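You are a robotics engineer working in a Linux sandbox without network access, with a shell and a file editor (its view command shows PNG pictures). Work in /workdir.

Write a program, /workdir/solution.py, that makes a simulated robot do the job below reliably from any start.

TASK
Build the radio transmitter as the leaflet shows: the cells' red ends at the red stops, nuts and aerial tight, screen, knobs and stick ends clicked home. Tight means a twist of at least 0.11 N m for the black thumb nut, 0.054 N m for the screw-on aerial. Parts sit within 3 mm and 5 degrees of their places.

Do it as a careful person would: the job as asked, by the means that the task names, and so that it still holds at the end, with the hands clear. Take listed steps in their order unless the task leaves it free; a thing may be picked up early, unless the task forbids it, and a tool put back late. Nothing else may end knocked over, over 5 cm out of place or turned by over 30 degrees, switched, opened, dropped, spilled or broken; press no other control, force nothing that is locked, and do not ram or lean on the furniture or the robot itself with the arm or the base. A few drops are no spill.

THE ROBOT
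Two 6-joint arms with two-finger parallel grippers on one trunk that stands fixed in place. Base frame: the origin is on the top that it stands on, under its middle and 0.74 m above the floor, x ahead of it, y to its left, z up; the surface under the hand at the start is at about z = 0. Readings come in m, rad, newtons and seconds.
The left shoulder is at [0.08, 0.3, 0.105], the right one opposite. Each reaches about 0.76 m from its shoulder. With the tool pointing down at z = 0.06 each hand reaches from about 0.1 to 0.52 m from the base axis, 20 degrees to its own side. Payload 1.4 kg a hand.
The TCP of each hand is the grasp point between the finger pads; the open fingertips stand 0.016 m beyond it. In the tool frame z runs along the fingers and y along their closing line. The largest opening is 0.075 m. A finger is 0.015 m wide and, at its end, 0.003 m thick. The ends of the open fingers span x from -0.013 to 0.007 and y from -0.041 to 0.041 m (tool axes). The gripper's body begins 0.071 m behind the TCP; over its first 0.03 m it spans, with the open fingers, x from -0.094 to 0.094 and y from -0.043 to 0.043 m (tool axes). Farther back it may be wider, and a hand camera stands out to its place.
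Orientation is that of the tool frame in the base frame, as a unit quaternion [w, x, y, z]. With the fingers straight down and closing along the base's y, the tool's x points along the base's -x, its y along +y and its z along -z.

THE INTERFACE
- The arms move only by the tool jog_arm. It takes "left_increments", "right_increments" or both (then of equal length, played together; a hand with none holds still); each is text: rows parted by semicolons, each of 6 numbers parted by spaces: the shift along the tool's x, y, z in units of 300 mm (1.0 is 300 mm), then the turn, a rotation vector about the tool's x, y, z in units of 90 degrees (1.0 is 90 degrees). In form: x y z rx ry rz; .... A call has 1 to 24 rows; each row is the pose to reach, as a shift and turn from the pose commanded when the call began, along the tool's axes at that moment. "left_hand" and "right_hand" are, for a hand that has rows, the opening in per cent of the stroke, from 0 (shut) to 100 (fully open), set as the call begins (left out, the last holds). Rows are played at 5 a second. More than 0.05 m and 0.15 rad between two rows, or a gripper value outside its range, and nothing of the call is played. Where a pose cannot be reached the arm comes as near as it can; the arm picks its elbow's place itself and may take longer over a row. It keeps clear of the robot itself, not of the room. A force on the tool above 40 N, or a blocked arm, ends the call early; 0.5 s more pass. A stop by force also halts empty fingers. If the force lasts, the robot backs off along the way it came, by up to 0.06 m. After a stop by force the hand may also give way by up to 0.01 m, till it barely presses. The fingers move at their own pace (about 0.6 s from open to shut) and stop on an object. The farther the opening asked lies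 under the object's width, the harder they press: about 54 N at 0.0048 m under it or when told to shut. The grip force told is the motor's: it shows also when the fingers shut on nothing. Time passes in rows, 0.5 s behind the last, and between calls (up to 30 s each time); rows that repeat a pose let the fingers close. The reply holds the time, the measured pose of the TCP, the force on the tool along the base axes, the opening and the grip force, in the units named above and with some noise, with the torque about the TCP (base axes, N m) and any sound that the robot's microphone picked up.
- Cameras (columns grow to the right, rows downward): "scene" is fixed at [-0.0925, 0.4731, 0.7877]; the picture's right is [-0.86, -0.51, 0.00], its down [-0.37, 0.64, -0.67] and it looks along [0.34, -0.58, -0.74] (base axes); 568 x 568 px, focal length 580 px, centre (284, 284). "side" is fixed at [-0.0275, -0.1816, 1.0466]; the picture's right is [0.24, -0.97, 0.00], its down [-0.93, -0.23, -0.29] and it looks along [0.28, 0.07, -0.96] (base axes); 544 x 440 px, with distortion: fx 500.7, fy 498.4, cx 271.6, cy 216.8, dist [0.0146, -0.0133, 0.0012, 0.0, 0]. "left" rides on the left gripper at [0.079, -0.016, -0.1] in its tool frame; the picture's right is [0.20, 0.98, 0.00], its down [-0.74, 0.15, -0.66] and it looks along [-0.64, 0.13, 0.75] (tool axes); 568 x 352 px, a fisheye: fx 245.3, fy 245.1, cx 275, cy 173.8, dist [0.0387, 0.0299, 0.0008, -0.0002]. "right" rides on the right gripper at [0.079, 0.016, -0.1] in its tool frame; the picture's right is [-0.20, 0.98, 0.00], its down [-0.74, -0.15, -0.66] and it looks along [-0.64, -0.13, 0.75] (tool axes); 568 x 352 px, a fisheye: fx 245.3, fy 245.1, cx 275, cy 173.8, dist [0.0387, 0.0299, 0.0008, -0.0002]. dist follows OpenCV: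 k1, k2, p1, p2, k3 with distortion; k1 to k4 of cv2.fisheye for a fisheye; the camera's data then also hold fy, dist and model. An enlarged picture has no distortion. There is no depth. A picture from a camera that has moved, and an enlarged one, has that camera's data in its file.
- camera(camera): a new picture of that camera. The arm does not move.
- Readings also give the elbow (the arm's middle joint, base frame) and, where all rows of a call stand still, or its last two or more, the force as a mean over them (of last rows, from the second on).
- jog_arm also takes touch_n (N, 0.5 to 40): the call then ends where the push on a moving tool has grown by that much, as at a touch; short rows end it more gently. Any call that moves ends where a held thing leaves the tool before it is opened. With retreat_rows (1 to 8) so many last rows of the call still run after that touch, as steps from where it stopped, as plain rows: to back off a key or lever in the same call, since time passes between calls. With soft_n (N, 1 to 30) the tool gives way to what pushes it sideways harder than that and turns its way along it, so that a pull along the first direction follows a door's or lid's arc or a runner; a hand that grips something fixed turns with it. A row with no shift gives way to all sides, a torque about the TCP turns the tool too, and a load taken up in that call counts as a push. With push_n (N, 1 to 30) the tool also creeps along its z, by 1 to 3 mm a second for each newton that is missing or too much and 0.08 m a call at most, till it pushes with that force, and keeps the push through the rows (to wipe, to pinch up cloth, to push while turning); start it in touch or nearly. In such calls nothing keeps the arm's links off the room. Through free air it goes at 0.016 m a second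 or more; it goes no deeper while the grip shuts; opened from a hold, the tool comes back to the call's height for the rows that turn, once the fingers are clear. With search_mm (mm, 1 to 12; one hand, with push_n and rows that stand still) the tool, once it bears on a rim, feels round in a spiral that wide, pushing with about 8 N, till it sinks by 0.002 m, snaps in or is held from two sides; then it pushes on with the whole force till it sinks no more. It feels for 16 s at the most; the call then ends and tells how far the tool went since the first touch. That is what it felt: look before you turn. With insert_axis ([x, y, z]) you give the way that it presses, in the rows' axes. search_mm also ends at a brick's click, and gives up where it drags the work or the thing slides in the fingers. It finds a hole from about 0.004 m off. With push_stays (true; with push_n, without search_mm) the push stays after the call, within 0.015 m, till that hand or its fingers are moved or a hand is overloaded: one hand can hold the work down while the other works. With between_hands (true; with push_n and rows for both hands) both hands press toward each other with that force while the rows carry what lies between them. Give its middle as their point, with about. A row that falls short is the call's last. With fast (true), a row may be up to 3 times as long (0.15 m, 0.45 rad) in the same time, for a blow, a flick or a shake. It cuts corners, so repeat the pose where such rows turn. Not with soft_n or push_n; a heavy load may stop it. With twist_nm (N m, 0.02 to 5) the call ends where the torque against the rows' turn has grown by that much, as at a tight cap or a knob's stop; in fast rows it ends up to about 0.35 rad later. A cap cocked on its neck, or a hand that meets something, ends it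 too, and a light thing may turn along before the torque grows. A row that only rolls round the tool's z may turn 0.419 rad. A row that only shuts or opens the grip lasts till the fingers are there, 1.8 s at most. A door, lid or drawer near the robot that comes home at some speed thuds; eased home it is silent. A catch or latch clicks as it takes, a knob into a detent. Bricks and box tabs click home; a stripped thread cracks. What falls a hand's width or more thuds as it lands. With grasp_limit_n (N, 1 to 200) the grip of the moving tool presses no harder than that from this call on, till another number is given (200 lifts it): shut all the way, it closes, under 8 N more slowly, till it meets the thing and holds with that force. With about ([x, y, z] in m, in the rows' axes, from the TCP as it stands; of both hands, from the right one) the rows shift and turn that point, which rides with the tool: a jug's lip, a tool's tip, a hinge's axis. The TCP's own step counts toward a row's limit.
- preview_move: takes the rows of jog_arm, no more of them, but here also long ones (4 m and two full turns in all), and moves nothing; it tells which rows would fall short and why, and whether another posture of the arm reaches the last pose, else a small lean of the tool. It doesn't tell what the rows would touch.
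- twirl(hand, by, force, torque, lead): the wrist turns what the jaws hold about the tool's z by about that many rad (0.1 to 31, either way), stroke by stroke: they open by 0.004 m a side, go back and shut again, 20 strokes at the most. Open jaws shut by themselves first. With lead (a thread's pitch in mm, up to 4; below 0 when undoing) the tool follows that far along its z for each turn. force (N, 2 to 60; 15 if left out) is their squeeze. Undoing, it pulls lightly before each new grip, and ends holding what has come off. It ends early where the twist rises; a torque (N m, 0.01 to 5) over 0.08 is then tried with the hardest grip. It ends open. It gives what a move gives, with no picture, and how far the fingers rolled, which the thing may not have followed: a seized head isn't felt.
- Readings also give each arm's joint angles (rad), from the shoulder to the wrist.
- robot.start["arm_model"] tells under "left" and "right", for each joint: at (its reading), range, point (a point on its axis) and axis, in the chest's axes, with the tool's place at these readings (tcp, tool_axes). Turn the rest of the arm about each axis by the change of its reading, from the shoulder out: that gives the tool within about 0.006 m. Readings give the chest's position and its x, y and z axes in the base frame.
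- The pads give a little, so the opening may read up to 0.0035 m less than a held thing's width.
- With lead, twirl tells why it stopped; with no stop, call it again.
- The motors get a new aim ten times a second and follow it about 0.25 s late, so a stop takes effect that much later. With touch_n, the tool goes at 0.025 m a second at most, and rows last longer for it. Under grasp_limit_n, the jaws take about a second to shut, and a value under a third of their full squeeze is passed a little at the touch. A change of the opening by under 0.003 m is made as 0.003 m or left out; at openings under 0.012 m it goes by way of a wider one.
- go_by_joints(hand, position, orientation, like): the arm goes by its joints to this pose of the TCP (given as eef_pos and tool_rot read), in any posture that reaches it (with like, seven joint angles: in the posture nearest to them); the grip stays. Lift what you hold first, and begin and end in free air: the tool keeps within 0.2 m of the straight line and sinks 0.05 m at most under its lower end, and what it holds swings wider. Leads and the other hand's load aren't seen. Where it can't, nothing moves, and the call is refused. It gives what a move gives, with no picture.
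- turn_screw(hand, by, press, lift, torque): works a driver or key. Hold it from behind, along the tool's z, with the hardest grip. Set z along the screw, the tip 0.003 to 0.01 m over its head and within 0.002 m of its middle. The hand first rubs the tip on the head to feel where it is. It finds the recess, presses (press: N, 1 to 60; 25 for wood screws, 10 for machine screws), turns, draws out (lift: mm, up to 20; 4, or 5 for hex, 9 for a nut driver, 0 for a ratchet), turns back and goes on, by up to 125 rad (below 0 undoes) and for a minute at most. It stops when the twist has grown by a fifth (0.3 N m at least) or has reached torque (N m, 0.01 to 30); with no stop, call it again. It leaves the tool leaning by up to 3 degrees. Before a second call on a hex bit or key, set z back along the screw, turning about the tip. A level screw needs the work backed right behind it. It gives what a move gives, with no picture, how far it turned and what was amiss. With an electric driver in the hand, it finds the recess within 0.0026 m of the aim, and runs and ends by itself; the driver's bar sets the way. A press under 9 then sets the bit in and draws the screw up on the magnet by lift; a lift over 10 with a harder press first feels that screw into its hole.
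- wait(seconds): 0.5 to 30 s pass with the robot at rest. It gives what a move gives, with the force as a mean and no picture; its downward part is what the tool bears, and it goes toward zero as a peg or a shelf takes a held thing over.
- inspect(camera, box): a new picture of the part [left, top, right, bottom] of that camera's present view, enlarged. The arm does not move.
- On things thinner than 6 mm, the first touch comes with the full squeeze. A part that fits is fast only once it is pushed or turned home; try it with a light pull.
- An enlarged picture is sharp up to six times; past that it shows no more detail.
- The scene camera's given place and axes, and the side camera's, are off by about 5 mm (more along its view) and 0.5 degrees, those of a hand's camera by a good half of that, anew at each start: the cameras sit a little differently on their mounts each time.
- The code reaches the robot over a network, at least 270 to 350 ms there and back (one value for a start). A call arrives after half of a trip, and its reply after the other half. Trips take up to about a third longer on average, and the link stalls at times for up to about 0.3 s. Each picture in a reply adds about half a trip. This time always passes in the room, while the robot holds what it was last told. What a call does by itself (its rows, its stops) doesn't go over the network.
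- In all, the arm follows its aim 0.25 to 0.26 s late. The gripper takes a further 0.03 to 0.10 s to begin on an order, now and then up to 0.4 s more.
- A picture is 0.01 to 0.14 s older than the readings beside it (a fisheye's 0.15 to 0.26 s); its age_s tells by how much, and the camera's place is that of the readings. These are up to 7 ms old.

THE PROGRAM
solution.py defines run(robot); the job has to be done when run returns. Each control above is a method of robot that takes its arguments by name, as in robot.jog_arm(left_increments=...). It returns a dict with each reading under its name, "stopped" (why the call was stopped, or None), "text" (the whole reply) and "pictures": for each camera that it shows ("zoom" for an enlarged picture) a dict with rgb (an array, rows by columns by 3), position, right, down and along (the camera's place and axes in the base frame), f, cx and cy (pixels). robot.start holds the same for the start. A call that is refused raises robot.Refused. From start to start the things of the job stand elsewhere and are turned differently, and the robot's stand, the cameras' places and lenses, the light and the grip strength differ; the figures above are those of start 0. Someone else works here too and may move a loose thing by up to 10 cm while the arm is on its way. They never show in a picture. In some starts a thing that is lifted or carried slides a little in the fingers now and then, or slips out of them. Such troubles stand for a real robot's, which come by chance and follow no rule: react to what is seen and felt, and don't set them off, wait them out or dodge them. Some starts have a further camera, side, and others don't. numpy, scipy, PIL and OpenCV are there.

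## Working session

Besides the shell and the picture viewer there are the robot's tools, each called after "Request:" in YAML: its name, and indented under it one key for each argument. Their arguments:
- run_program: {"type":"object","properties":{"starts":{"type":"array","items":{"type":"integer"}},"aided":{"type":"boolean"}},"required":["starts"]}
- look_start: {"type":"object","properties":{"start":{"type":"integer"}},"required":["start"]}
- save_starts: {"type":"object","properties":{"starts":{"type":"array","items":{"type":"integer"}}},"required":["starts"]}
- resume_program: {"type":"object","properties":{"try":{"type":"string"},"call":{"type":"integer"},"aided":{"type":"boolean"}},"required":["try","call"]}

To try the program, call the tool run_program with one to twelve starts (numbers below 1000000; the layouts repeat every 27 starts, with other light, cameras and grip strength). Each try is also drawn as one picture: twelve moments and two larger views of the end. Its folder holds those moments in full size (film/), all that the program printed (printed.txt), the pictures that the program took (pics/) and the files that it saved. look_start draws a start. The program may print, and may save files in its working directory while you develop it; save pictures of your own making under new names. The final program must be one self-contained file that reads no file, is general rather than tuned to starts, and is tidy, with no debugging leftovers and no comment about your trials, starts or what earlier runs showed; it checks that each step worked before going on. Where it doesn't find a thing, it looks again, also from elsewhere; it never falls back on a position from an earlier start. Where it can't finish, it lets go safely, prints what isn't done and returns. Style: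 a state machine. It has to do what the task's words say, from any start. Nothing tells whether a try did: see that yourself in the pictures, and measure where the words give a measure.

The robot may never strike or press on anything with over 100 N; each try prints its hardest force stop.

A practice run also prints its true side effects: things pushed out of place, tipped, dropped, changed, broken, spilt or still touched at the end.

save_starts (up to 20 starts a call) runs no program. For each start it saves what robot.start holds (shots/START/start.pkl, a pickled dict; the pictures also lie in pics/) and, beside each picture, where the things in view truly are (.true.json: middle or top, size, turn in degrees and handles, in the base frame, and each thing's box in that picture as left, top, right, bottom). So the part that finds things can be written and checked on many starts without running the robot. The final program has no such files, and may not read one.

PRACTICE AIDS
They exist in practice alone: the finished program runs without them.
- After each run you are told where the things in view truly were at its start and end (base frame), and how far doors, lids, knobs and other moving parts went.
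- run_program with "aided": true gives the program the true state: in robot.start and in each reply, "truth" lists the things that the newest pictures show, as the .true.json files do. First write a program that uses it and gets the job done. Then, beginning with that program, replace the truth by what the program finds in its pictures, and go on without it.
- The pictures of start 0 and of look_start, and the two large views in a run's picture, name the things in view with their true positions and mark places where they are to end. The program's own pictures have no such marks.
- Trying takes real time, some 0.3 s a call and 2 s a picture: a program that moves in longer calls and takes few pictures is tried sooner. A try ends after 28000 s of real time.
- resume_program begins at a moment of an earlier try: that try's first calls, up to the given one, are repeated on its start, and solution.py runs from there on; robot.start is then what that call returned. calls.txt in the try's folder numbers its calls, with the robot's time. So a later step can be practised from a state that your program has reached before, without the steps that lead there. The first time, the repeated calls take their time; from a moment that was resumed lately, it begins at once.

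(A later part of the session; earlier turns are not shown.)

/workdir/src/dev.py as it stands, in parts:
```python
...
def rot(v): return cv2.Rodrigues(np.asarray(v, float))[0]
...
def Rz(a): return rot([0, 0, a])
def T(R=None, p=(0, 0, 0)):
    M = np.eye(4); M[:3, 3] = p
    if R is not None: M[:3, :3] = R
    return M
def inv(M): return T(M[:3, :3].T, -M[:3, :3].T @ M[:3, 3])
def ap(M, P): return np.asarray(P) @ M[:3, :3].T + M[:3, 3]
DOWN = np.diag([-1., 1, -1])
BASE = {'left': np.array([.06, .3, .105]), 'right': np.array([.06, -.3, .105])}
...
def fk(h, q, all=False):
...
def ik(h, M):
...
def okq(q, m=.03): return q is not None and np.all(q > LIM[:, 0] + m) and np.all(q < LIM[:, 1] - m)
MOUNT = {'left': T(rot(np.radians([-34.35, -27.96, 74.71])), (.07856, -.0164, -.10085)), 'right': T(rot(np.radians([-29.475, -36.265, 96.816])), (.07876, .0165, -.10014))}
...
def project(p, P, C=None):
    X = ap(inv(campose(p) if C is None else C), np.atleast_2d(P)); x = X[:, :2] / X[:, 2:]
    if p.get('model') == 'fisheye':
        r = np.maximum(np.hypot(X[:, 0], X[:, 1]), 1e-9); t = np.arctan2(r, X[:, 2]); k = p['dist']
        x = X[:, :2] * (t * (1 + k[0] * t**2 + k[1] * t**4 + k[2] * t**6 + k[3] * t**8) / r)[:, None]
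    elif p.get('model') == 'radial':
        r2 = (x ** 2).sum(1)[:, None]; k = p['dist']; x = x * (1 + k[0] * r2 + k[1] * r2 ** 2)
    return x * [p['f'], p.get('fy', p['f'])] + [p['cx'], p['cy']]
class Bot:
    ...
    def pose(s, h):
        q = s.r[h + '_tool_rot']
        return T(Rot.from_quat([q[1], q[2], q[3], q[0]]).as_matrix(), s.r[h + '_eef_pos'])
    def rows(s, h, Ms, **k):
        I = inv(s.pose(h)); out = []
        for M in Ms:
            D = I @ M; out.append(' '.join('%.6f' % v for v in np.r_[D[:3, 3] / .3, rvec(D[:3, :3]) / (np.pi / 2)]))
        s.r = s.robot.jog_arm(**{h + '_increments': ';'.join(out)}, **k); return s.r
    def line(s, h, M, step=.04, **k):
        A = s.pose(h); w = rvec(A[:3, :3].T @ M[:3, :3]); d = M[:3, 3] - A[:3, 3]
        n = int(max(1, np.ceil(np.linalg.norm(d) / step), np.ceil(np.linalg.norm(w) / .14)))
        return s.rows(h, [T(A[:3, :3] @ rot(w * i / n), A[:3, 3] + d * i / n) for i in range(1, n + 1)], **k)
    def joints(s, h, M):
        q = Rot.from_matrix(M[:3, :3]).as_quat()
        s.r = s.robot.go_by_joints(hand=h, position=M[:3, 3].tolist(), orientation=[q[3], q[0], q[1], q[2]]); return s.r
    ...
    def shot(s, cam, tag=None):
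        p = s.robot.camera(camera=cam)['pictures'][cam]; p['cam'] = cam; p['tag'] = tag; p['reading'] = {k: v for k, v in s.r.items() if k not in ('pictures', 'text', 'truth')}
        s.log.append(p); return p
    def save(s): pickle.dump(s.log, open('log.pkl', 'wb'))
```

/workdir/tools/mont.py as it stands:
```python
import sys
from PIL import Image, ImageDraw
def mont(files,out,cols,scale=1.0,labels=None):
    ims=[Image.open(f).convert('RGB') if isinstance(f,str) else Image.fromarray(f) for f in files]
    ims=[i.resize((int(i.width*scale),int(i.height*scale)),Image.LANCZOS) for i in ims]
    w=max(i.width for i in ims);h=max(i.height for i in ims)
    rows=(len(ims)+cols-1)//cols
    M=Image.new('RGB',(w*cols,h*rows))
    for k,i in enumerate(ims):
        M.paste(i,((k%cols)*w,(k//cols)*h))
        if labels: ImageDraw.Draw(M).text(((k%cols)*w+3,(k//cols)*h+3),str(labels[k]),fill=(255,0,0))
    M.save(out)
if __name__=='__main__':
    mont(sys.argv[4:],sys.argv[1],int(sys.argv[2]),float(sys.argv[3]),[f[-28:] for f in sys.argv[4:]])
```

View /workdir/view/h0.png

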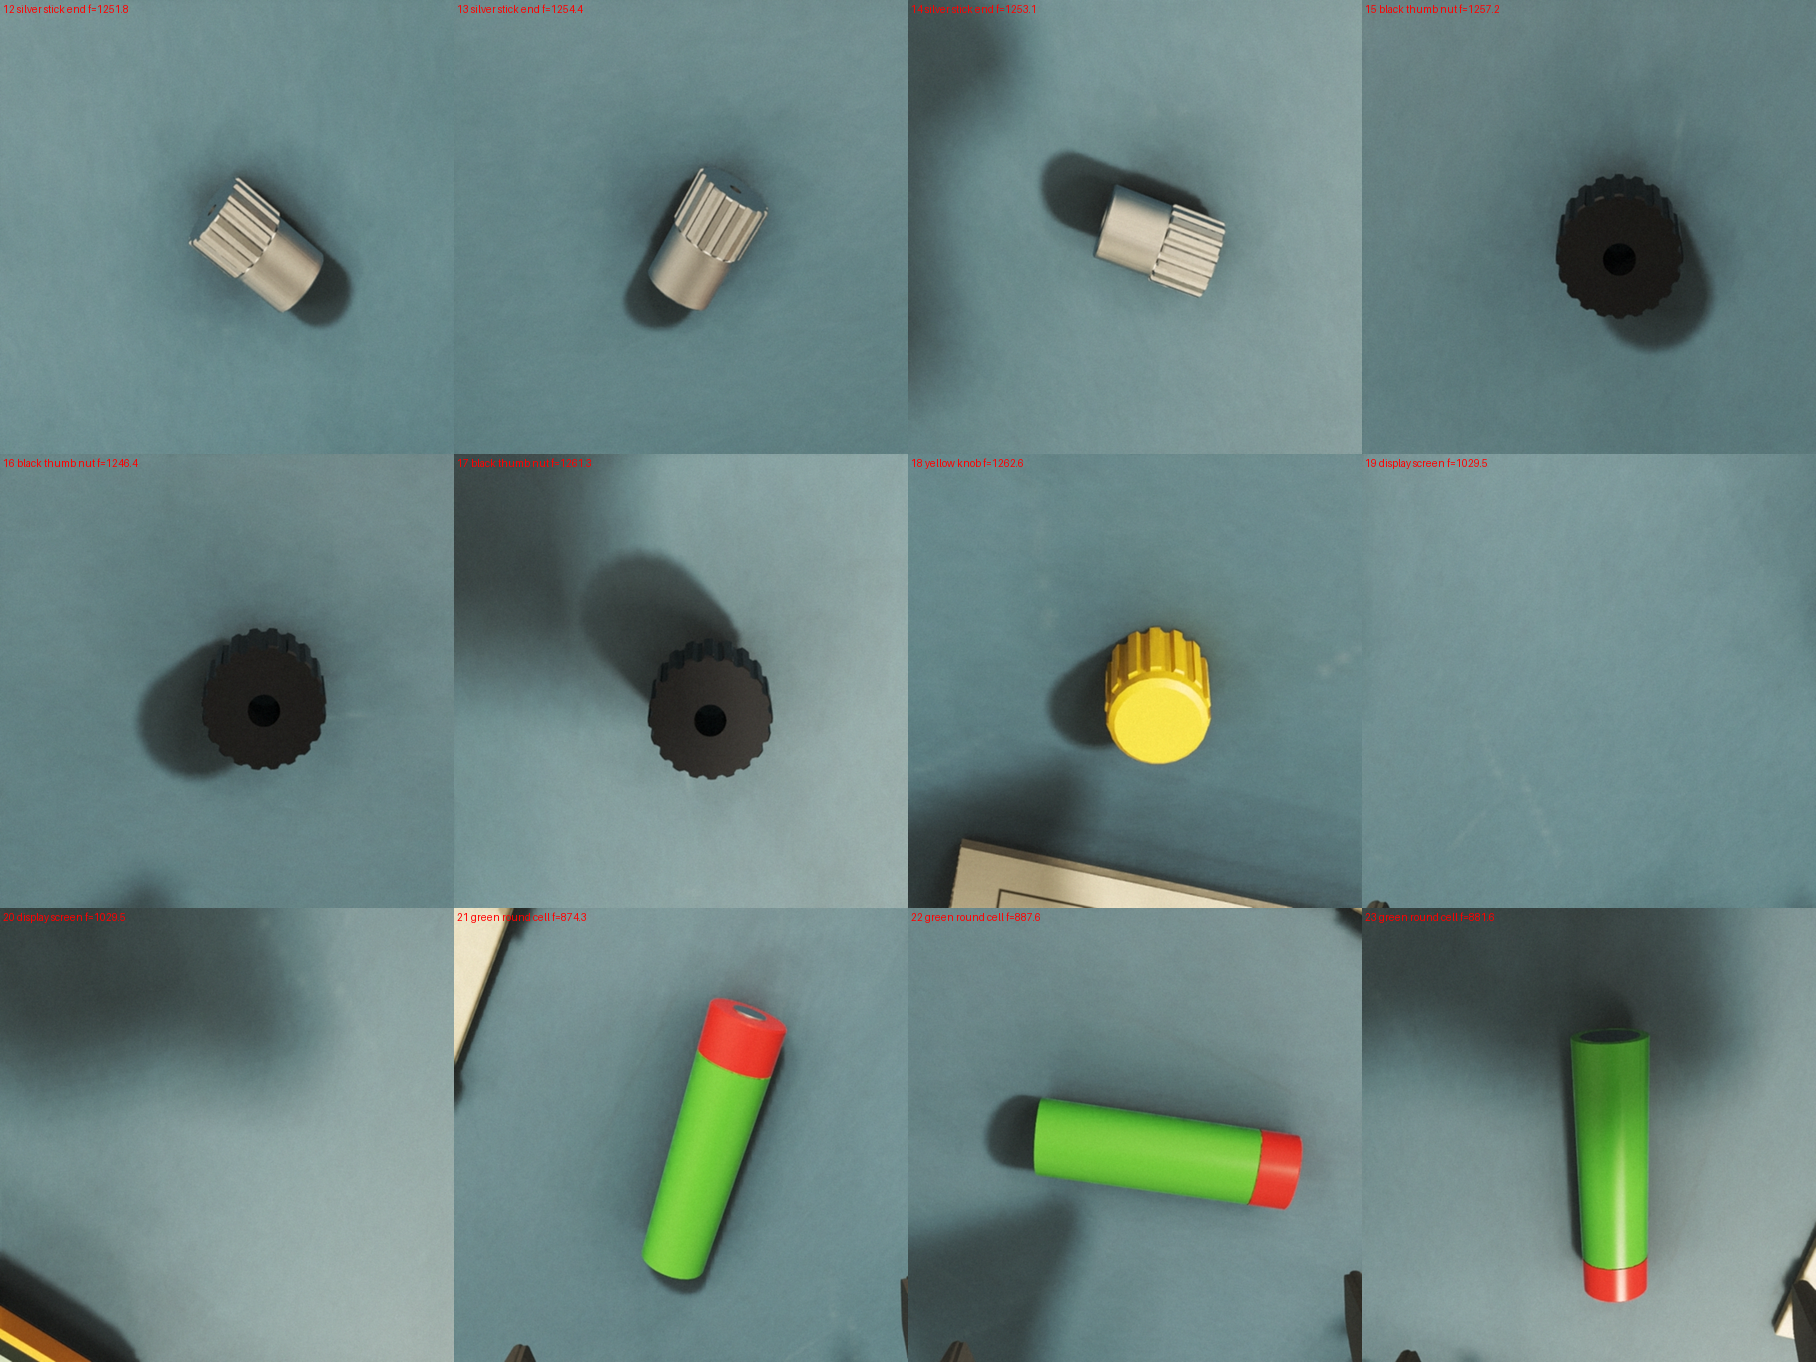

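```bash
cd /workdir; ls view; sed -n 1,200p runs/005_start1/calls.txt | awk '{print $4}' | sort | uniq -c
```

```text
a.png
b.png
h0.png
h1.png
      2 camera
     27 go_by_joints
     27 inspect
     61 jog_arm
     25 wait
```

```bash
cd /workdir; cat >> src/dev.py <<'E'
def box_for(p, P, C=None, pad=4):
    uv = project(p, P, C); H, W = p['rgb'].shape[:2]
    lo = uv.min(0) - pad; hi = uv.max(0) + pad
    c = (lo + hi) / 2; half = np.maximum((hi - lo) / 2, 40)
    lo = np.clip(c - half, 0, [W - 20, H - 20]); hi = np.clip(c + half, 20, [W, H])
    return [int(lo[0]), int(lo[1]), int(hi[0]), int(hi[1])]
def corners(t):
    s = np.array(t['size']) / 2
    return np.array(t['centre']) + np.array([[i, j, k] for i in (-1, 1) for j in (-1, 1) for k in (-1, 1)]) * s @ Rz(np.radians(t['yaw'])).T
def zoombox(b, cam, box, tag=None):
    p = b.robot.inspect(camera=cam, box=box)['pictures']['zoom']; p['cam'] = cam; p['tag'] = tag; p['box'] = box
    p['reading'] = {k: v for k, v in b.r.items() if k not in ('pictures', 'text', 'truth')}
    b.log.append(p); return p
E
cat > solution.py <<'E'
import sys; sys.path.insert(0, '/workdir/src')
from dev import *
def run(robot):
    b = Bot(robot); tr = robot.start['truth']; P0 = robot.start['pictures']
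    rng = np.random.default_rng(int(tr[0]['centre'][1] * 1000) % 97)
    park = {h: T(Rz(s * 1.0) @ DOWN, BASE[h] * [1, 1, 0] + Rz(s * 1.0) @ [.25, 0, .13]) for h, s in (('left', 1), ('right', -1))}
    for h in BASE: b.joints(h, park[h])
    for h in BASE:
        for o in (100, 50, 25, 0, 100):
            b.rows(h, [b.pose(h)] * 5, **{h + '_hand': o})
            zoombox(b, h, [170, 80, 390, 300], 'fingers')
            if o == 0: b.shot(h, 'fingers')
    t = tr[0]; c = np.array(t['centre'])
    for cam in ('scene', 'side'):
        if cam in P0: zoombox(b, cam, box_for(P0[cam], corners(t)), t)
    for h in BASE:
        n = 0
        while n < 22:
            az = np.arctan2(*(c - BASE[h])[1::-1])
            R = rot(np.r_[rng.normal(0, .2 if n % 2 else .05, 2), 0]) @ Rz(az + rng.uniform(-2, 2)) @ DOWN
            d = rng.uniform(.2, .3); C = T(R) @ MOUNT[h]
            M = T(R, c + np.r_[rng.normal(0, .025, 2), 0] - d * (C[:3, 2] - .3 * C[:3, 1]) - C[:3, 3])
            if M[2, 3] < .085 or M[0, 3] > .40 or np.hypot(*M[:2, 3]) < .2 or not okq(ik(h, M)): continue
            try:
                q0 = ik(h, b.pose(h)); q1 = ik(h, M); k = int(np.ceil(max(np.abs(q1 - q0).sum() / .12, 1)))
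                path = [fk(h, q0 + (q1 - q0) * (i + 1) / k) for i in range(k)]
                if min(m[2, 3] for m in path) < .08 or max(m[0, 3] for m in path) > .43: continue
                for i in range(0, k, 24): b.rows(h, path[i:i + 24])
                b.r = robot.wait(seconds=.5)
                zoombox(b, h, box_for(P0[h], corners(t), b.pose(h) @ MOUNT[h], 12), t)
            except robot.Refused as e: print(str(e)[:80])
            n += 1
        up = b.pose(h); up[2, 3] += .03; b.line(h, up)
        b.joints(h, park[h])
    b.save()
E
python3 - <<'E'
import pickle,sys
sys.path.insert(0,'/workdir/tools')
from mont import mont
L=pickle.load(open('/workdir/runs/005_start1/log.pkl','rb'))
H=[(i,p) for i,p in enumerate(L) if i>23 or i in (4,)]
mont([p['rgb'] for i,p in H],'/workdir/view/a.png',3,.9,[f"{i} {p['tag']['name']} f={p['f']}" for i,p in H])
E
```

```text
(no output)
```

Request:
run_program:
  starts: [1,10,6,7]
  aided: true

```text
start 1: the program ran to its end; ended at 338 s after 177 calls; force stops 1, the hardest at 40 N; side effects: none; picture: runs/006_start1/film.png
truly, at the start (base frame, m): transmitter back shell middle [0.291, 0.053, 0.026], turned -90.0 degrees; transmitter face shell middle [0.416, 0.235, 0.019], turned 3.0 degrees; main board middle [0.131, 0.159, 0.019], turned 18.0 degrees; radio module middle [0.489, -0.257, 0.023], turned -103.0 degrees; red stick gimbal middle [0.473, 0.081, 0.025], turned 80.0 degrees; toggle unit middle [0.161, 0.013, 0.026], turned -42.0 degrees; green round cell middle [0.145, -0.141, 0.012], turned -11.0 degrees; blue stick gimbal middle [0.28, 0.305, 0.025], turned 121.0 degrees; toggle unit middle [0.437, -0.019, 0.026], turned -22.0 degrees; green round cell middle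 [0.294, -0.129, 0.009], turned 110.0 degrees; display screen middle [0.37, -0.114, 0.01], turned 134.0 degrees; black thumb nut middle [0.426, -0.177, 0.009], turned -102.0 degrees; silver stick end middle [0.119, -0.233, 0.007], turned -80.0 degrees; yellow knob middle [0.485, -0.11, 0.008], turned -98.0 degrees; black thumb nut middle [0.337, -0.232, 0.009], turned -11.0 degrees; silver stick end middle [0.311, -0.326, 0.007], turned -44.0 degrees
truly, at the end (base frame, m): transmitter back shell middle [0.291, 0.053, 0.026], turned -90.0 degrees; transmitter face shell middle [0.416, 0.235, 0.019], turned 3.0 degrees; main board middle [0.131, 0.159, 0.019], turned 18.0 degrees; radio module middle [0.489, -0.257, 0.023], turned -103.0 degrees; red stick gimbal middle [0.473, 0.081, 0.025], turned 80.0 degrees; toggle unit middle [0.161, 0.013, 0.026], turned -42.0 degrees; green round cell middle [0.145, -0.141, 0.012], turned -11.0 degrees; blue stick gimbal middle [0.28, 0.305, 0.025], turned 121.0 degrees; toggle unit middle [0.437, -0.019, 0.026], turned -22.0 degrees; green round cell middle [0.294, -0.129, 0.009], turned 110.0 degrees; display screen middle [0.37, -0.114, 0.01], turned 134.0 degrees; black thumb nut middle [0.426, -0.177, 0.009], turned -102.0 degrees; silver stick end middle [0.119, -0.233, 0.007], turned -80.0 degrees; yellow knob middle [0.485, -0.11, 0.008], turned -98.0 degrees; black thumb nut middle [0.337, -0.232, 0.009], turned -11.0 degrees; silver stick end middle [0.311, -0.326, 0.007], turned -44.0 degrees

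start 10: the program ran to its end; ended at 338 s after 177 calls; force stops 1, the hardest at 40 N; side effects: none; picture: runs/006_start10/film.png
truly, at the start (base frame, m): transmitter back shell middle [0.291, 0.053, 0.026], turned -90.0 degrees; transmitter face shell middle [0.372, 0.324, 0.019], turned 167.0 degrees; main board middle [0.421, 0.09, 0.019], turned -76.0 degrees; radio module middle [0.541, -0.14, 0.023], turned 15.0 degrees; red stick gimbal middle [0.108, 0.146, 0.025], turned -69.0 degrees; toggle unit middle [0.418, -0.038, 0.026], turned 25.0 degrees; green round cell middle [0.138, -0.093, 0.009], turned -112.0 degrees; blue stick gimbal middle [0.135, 0.006, 0.025], turned -116.0 degrees; toggle unit middle [0.402, -0.135, 0.026], turned 111.0 degrees; green round cell middle [0.295, -0.118, 0.013], turned -86.0 degrees; display screen middle [0.356, -0.146, 0.01], turned -107.0 degrees; black thumb nut middle [0.447, -0.088, 0.009], turned -130.0 degrees; silver stick end middle [0.229, -0.188, 0.007], turned 3.0 degrees; yellow knob middle [0.47, -0.041, 0.008], turned -34.0 degrees; black thumb nut middle [0.274, -0.284, 0.009], turned 119.0 degrees; silver stick end middle [0.338, -0.333, 0.007], turned -122.0 degrees
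truly, at the end (base frame, m): transmitter back shell middle [0.291, 0.053, 0.026], turned -90.0 degrees; transmitter face shell middle [0.372, 0.324, 0.019], turned 167.0 degrees; main board middle [0.421, 0.09, 0.019], turned -76.0 degrees; radio module middle [0.541, -0.14, 0.023], turned 15.0 degrees; red stick gimbal middle [0.108, 0.146, 0.025], turned -69.0 degrees; toggle unit middle [0.418, -0.038, 0.026], turned 25.0 degrees; green round cell middle [0.138, -0.093, 0.009], turned -112.0 degrees; blue stick gimbal middle [0.135, 0.006, 0.025], turned -116.0 degrees; toggle unit middle [0.402, -0.135, 0.026], turned 111.0 degrees; green round cell middle [0.295, -0.118, 0.013], turned -86.0 degrees; display screen middle [0.356, -0.146, 0.01], turned -107.0 degrees; black thumb nut middle [0.447, -0.088, 0.009], turned -130.0 degrees; silver stick end middle [0.229, -0.188, 0.007], turned 3.0 degrees; yellow knob middle [0.47, -0.041, 0.008], turned -34.0 degrees; black thumb nut middle [0.274, -0.284, 0.009], turned 119.0 degrees; silver stick end middle [0.338, -0.333, 0.007], turned -122.0 degrees

start 6: the program ran to its end; ended at 360 s after 177 calls; force stops 0; side effects: none; picture: runs/006_start6/film.png
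truly, at the start (base frame, m): transmitter back shell middle [0.291, -0.047, 0.026], turned -90.0 degrees; transmitter face shell middle [0.334, 0.174, 0.019], turned -83.0 degrees; main board middle [0.298, 0.35, 0.019], turned 159.0 degrees; radio module middle [0.435, -0.156, 0.023], turned 163.0 degrees; red stick gimbal middle [0.451, -0.071, 0.025], turned -5.0 degrees; toggle unit middle [0.114, -0.113, 0.026], turned -107.0 degrees; green round cell middle [0.176, -0.31, 0.009], turned 163.0 degrees; blue stick gimbal middle [0.105, -0.037, 0.025], turned 20.0 degrees; toggle unit middle [0.467, -0.325, 0.026], turned -129.0 degrees; green round cell middle [0.273, -0.197, 0.013], turned -65.0 degrees; display screen middle [0.349, -0.217, 0.01], turned 27.0 degrees; black thumb nut middle [0.32, -0.326, 0.009], turned 144.0 degrees; silver stick end middle [0.344, -0.37, 0.007], turned -62.0 degrees; yellow knob middle [0.418, -0.205, 0.008], turned 10.0 degrees; black thumb nut middle [0.338, -0.465, 0.009], turned 155.0 degrees; silver stick end middle [0.098, -0.455, 0.007], turned -83.0 degrees
truly, at the end (base frame, m): transmitter back shell middle [0.291, -0.047, 0.026], turned -90.0 degrees; transmitter face shell middle [0.334, 0.174, 0.019], turned -83.0 degrees; main board middle [0.298, 0.35, 0.019], turned 159.0 degrees; radio module middle [0.435, -0.156, 0.023], turned 163.0 degrees; red stick gimbal middle [0.451, -0.071, 0.025], turned -5.0 degrees; toggle unit middle [0.114, -0.113, 0.026], turned -107.0 degrees; green round cell middle [0.176, -0.31, 0.009], turned 163.0 degrees; blue stick gimbal middle [0.105, -0.037, 0.025], turned 20.0 degrees; toggle unit middle [0.467, -0.325, 0.026], turned -129.0 degrees; green round cell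 middle [0.273, -0.197, 0.013], turned -65.0 degrees; display screen middle [0.349, -0.217, 0.01], turned 27.0 degrees; black thumb nut middle [0.32, -0.326, 0.009], turned 144.0 degrees; silver stick end middle [0.344, -0.37, 0.007], turned -62.0 degrees; yellow knob middle [0.418, -0.205, 0.008], turned 10.0 degrees; black thumb nut middle [0.338, -0.465, 0.009], turned 155.0 degrees; silver stick end middle [0.098, -0.455, 0.007], turned -83.0 degrees

start 7: the program ran to its end; ended at 322 s after 172 calls; force stops 1, the hardest at 40 N; side effects: none; picture: runs/006_start7/film.png
truly, at the start (base frame, m): transmitter back shell middle [0.262, 0.046, 0.026], turned 5.0 degrees; transmitter face shell middle [0.398, 0.335, 0.019], turned 79.0 degrees; main board middle [0.159, 0.332, 0.019], turned 72.0 degrees; radio module middle [0.545, -0.217, 0.023], turned 22.0 degrees; red stick gimbal middle [0.257, 0.326, 0.025], turned -48.0 degrees; toggle unit middle [0.223, -0.274, 0.026], turned -160.0 degrees; green round cell middle [0.199, -0.099, 0.011], turned -25.0 degrees; blue stick gimbal middle [0.26, 0.438, 0.025], turned -62.0 degrees; toggle unit middle [0.468, 0.059, 0.026], turned -172.0 degrees; green round cell middle [0.294, -0.079, 0.013], turned -102.0 degrees; display screen middle [0.355, -0.146, 0.01], turned -89.0 degrees; black thumb nut middle [0.444, -0.127, 0.009], turned 33.0 degrees; silver stick end middle [0.138, -0.219, 0.007], turned -53.0 degrees; yellow knob middle [0.466, -0.07, 0.008], turned 16.0 degrees; black thumb nut middle [0.324, -0.224, 0.009], turned 13.0 degrees; silver stick end middle [0.293, -0.274, 0.007], turned 126.0 degrees
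truly, at the end (base frame, m): transmitter back shell middle [0.262, 0.046, 0.026], turned 5.0 degrees; transmitter face shell middle [0.398, 0.335, 0.019], turned 79.0 degrees; main board middle [0.159, 0.332, 0.019], turned 72.0 degrees; radio module middle [0.545, -0.217, 0.023], turned 22.0 degrees; red stick gimbal middle [0.257, 0.326, 0.025], turned -48.0 degrees; toggle unit middle [0.223, -0.274, 0.026], turned -160.0 degrees; green round cell middle [0.199, -0.099, 0.011], turned -25.0 degrees; blue stick gimbal middle [0.26, 0.438, 0.025], turned -62.0 degrees; toggle unit middle [0.468, 0.059, 0.026], turned -172.0 degrees; green round cell middle [0.294, -0.079, 0.013], turned -102.0 degrees; display screen middle [0.355, -0.146, 0.01], turned -89.0 degrees; black thumb nut middle [0.444, -0.127, 0.009], turned 33.0 degrees; silver stick end middle [0.138, -0.219, 0.007], turned -53.0 degrees; yellow knob middle [0.466, -0.07, 0.008], turned 16.0 degrees; black thumb nut middle [0.324, -0.224, 0.009], turned 13.0 degrees; silver stick end middle [0.293, -0.274, 0.007], turned 126.0 degrees
```

View /workdir/view/a.png

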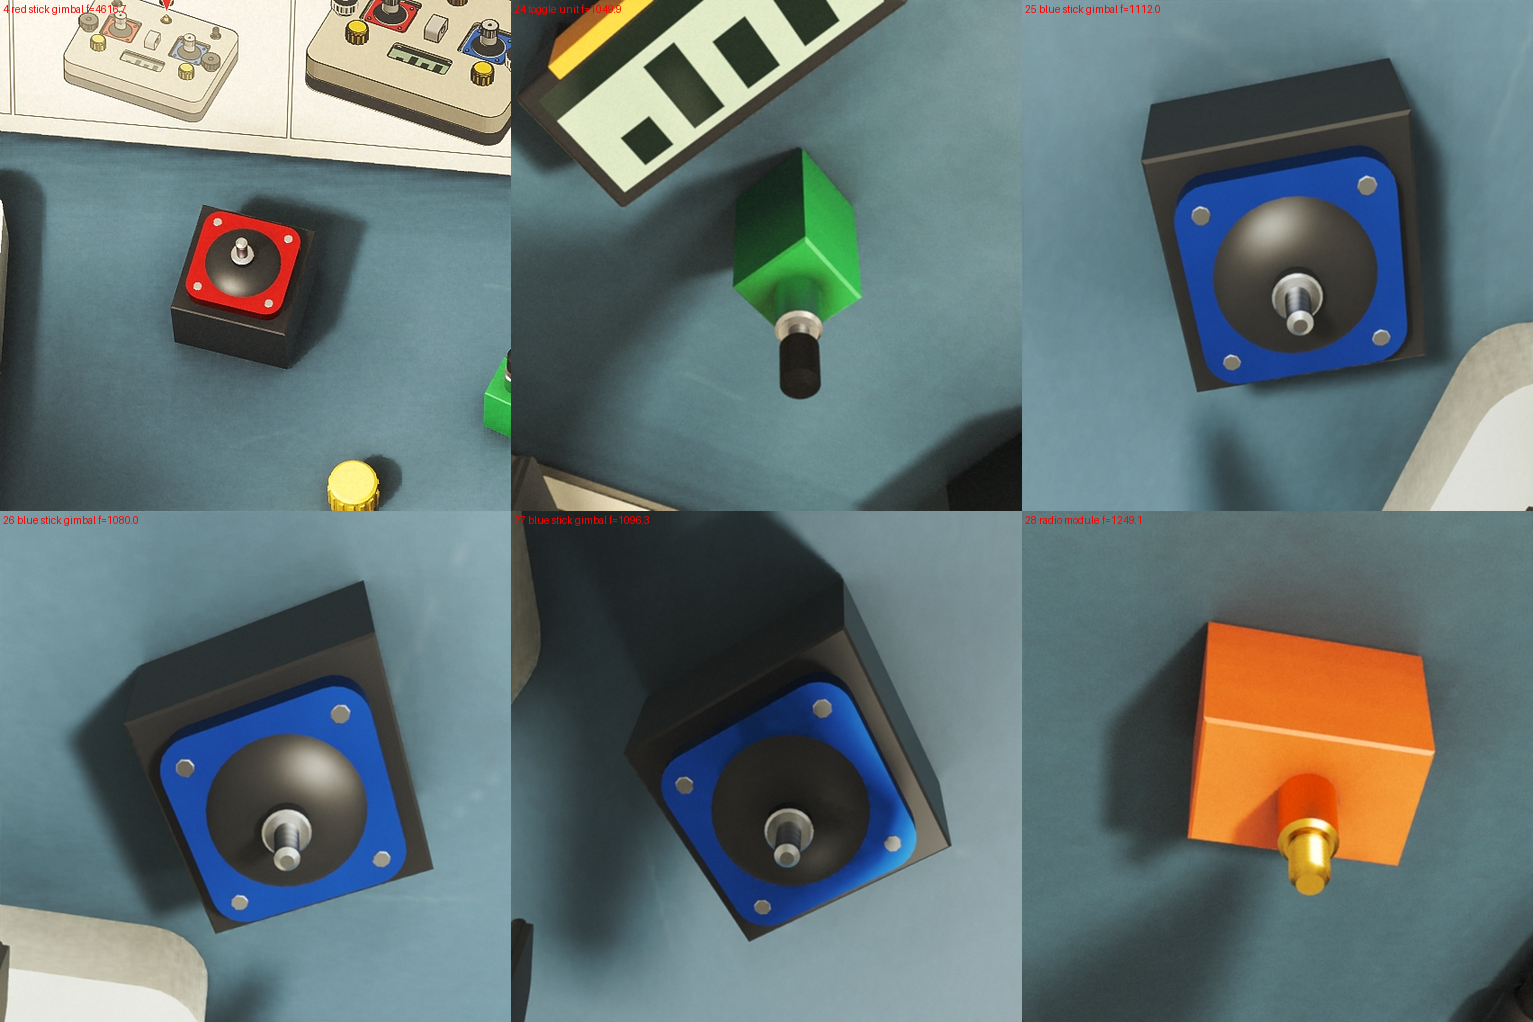

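```bash
cd /workdir; python3 - <<'E'
import pickle,sys
sys.path.insert(0,'/workdir/tools')
from mont import mont
L=pickle.load(open('/workdir/runs/006_start1/log.pkl','rb'))
for s in (1,10,7):
  for i,p in enumerate(pickle.load(open(f'/workdir/runs/006_start{s}/log.pkl','rb'))):
    h=p['cam']
    if h in('left','right') and max(map(abs,p['reading'][h+'_force']))>7: print(s,i,h,p['reading'][h+'_eef_pos'],p['reading'][h+'_force'])
H=[(i,p) for i,p in enumerate(L) if i in (6,7,9,10,12,14,15,16,17)]
mont([p['rgb'] for i,p in H],'/workdir/view/a.png',3,1,[f"{i} {p['cam']} f={p['f']} {p['reading']['right_opening']}" for i,p in H])
E
```

```text
(no output)
```

View /workdir/view/a.png

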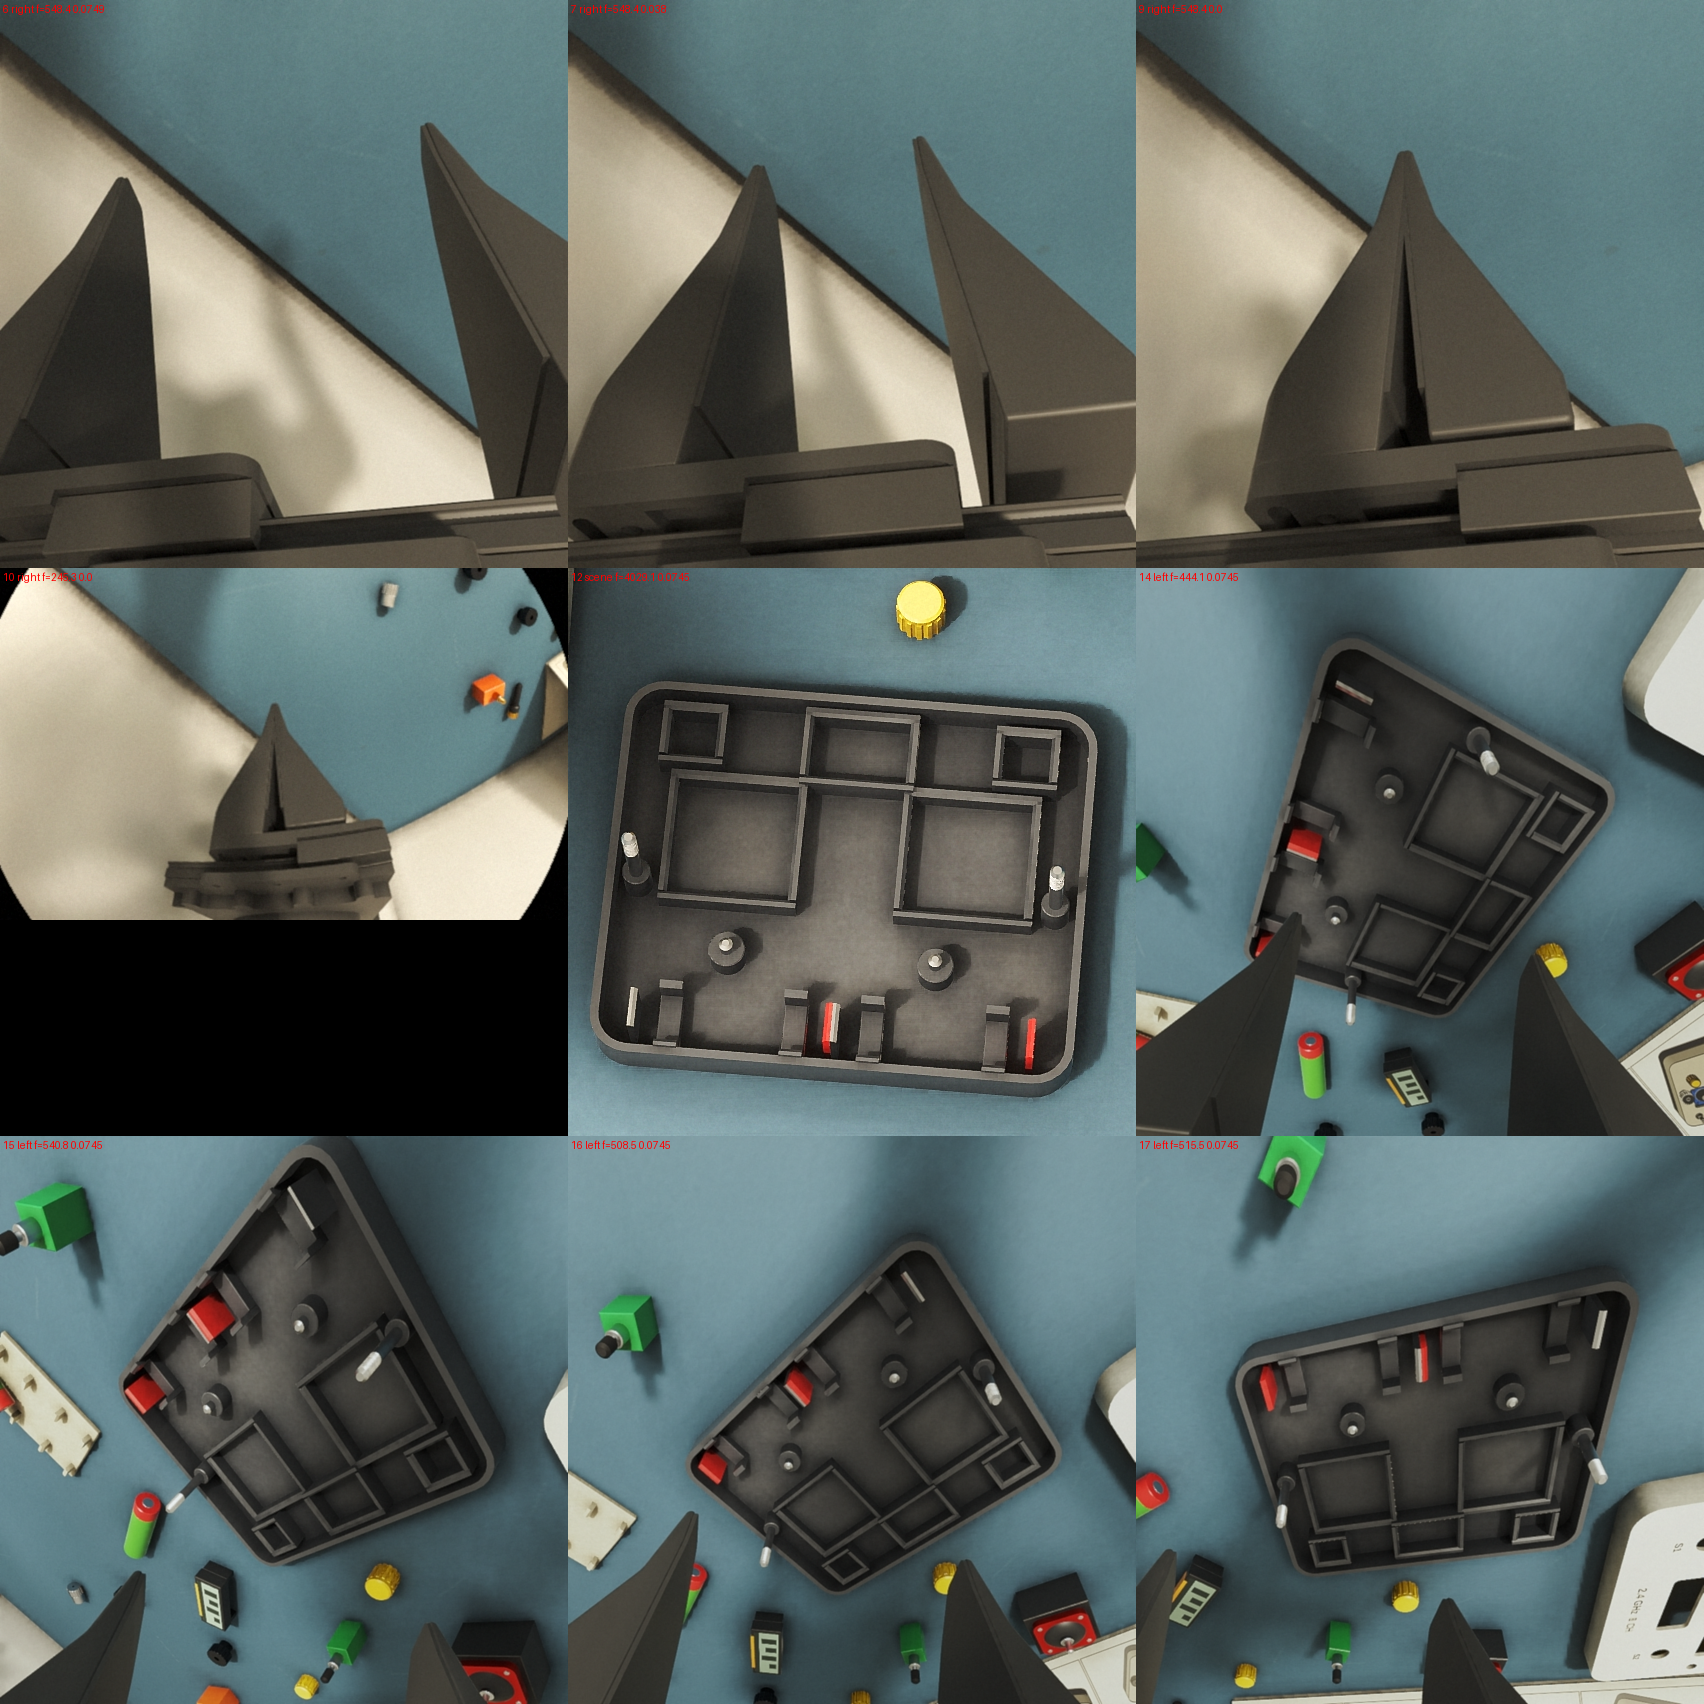

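```bash
cd /workdir; cat > tools/rect.py <<'E'
import sys; sys.path.insert(0,'/workdir/src')
from dev import *
def rectify(p,M,z,ext,ppm=8,C=None,gain=1.0,grid=10,plane='xy'):
    xs=np.arange(ext[0],ext[1],1/ppm);ys=np.arange(ext[3],ext[2],-1/ppm)
    X,Y=np.meshgrid(xs,ys);Z=np.full(X.size,z)
    P=(np.c_[X.ravel(),Y.ravel(),Z] if plane=='xy' else np.c_[X.ravel(),Z,Y.ravel()] if plane=='xz' else np.c_[Z,X.ravel(),Y.ravel()])/1000
    uv=project(p,ap(M,P),C).reshape(*X.shape,2).astype(np.float32)-.5
    im=cv2.remap(p['rgb'],uv[...,0],uv[...,1],cv2.INTER_CUBIC)
    im=(255*(im/255.)**(1/gain)).astype(np.uint8)
    o=im.copy()
    for x in range(int(np.ceil(ext[0]/grid))*grid,ext[1],grid):
        u=int((x-ext[0])*ppm);cv2.line(o,(u,0),(u,im.shape[0]),(0,255,255),1);cv2.putText(im,str(x),(u+2,12),0,.4,(255,0,0))
    for y in range(int(np.ceil(ext[2]/grid))*grid,ext[3],grid):
        v=int((ext[3]-y)*ppm);cv2.line(o,(0,v),(im.shape[1],v),(0,255,255),1);cv2.putText(im,str(y),(2,v-2),0,.4,(255,0,0))
    return cv2.addWeighted(im,.75,o,.25,0)
def save(name,im): cv2.imwrite(name,im[...,::-1])
E
python3 - <<'E'
import sys; sys.path.insert(0,'/workdir/tools')
from rect import *
L=pickle.load(open('/workdir/runs/006_start1/log.pkl','rb'))
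p=L[13];t=p['tag'];M=T(Rz(np.radians(t['yaw'])),t['centre'][:2]+[0])
print(ap(inv(M),p['position']),ap(inv(M),L[12]['position']))
save('/workdir/view/a.png',rectify(p,M,12,[-95,95,-80,80],8,gain=1.6))
E
```

```text
[0.1525 0.2187 1.0284] [ 0.081  -0.482   1.3583]
```

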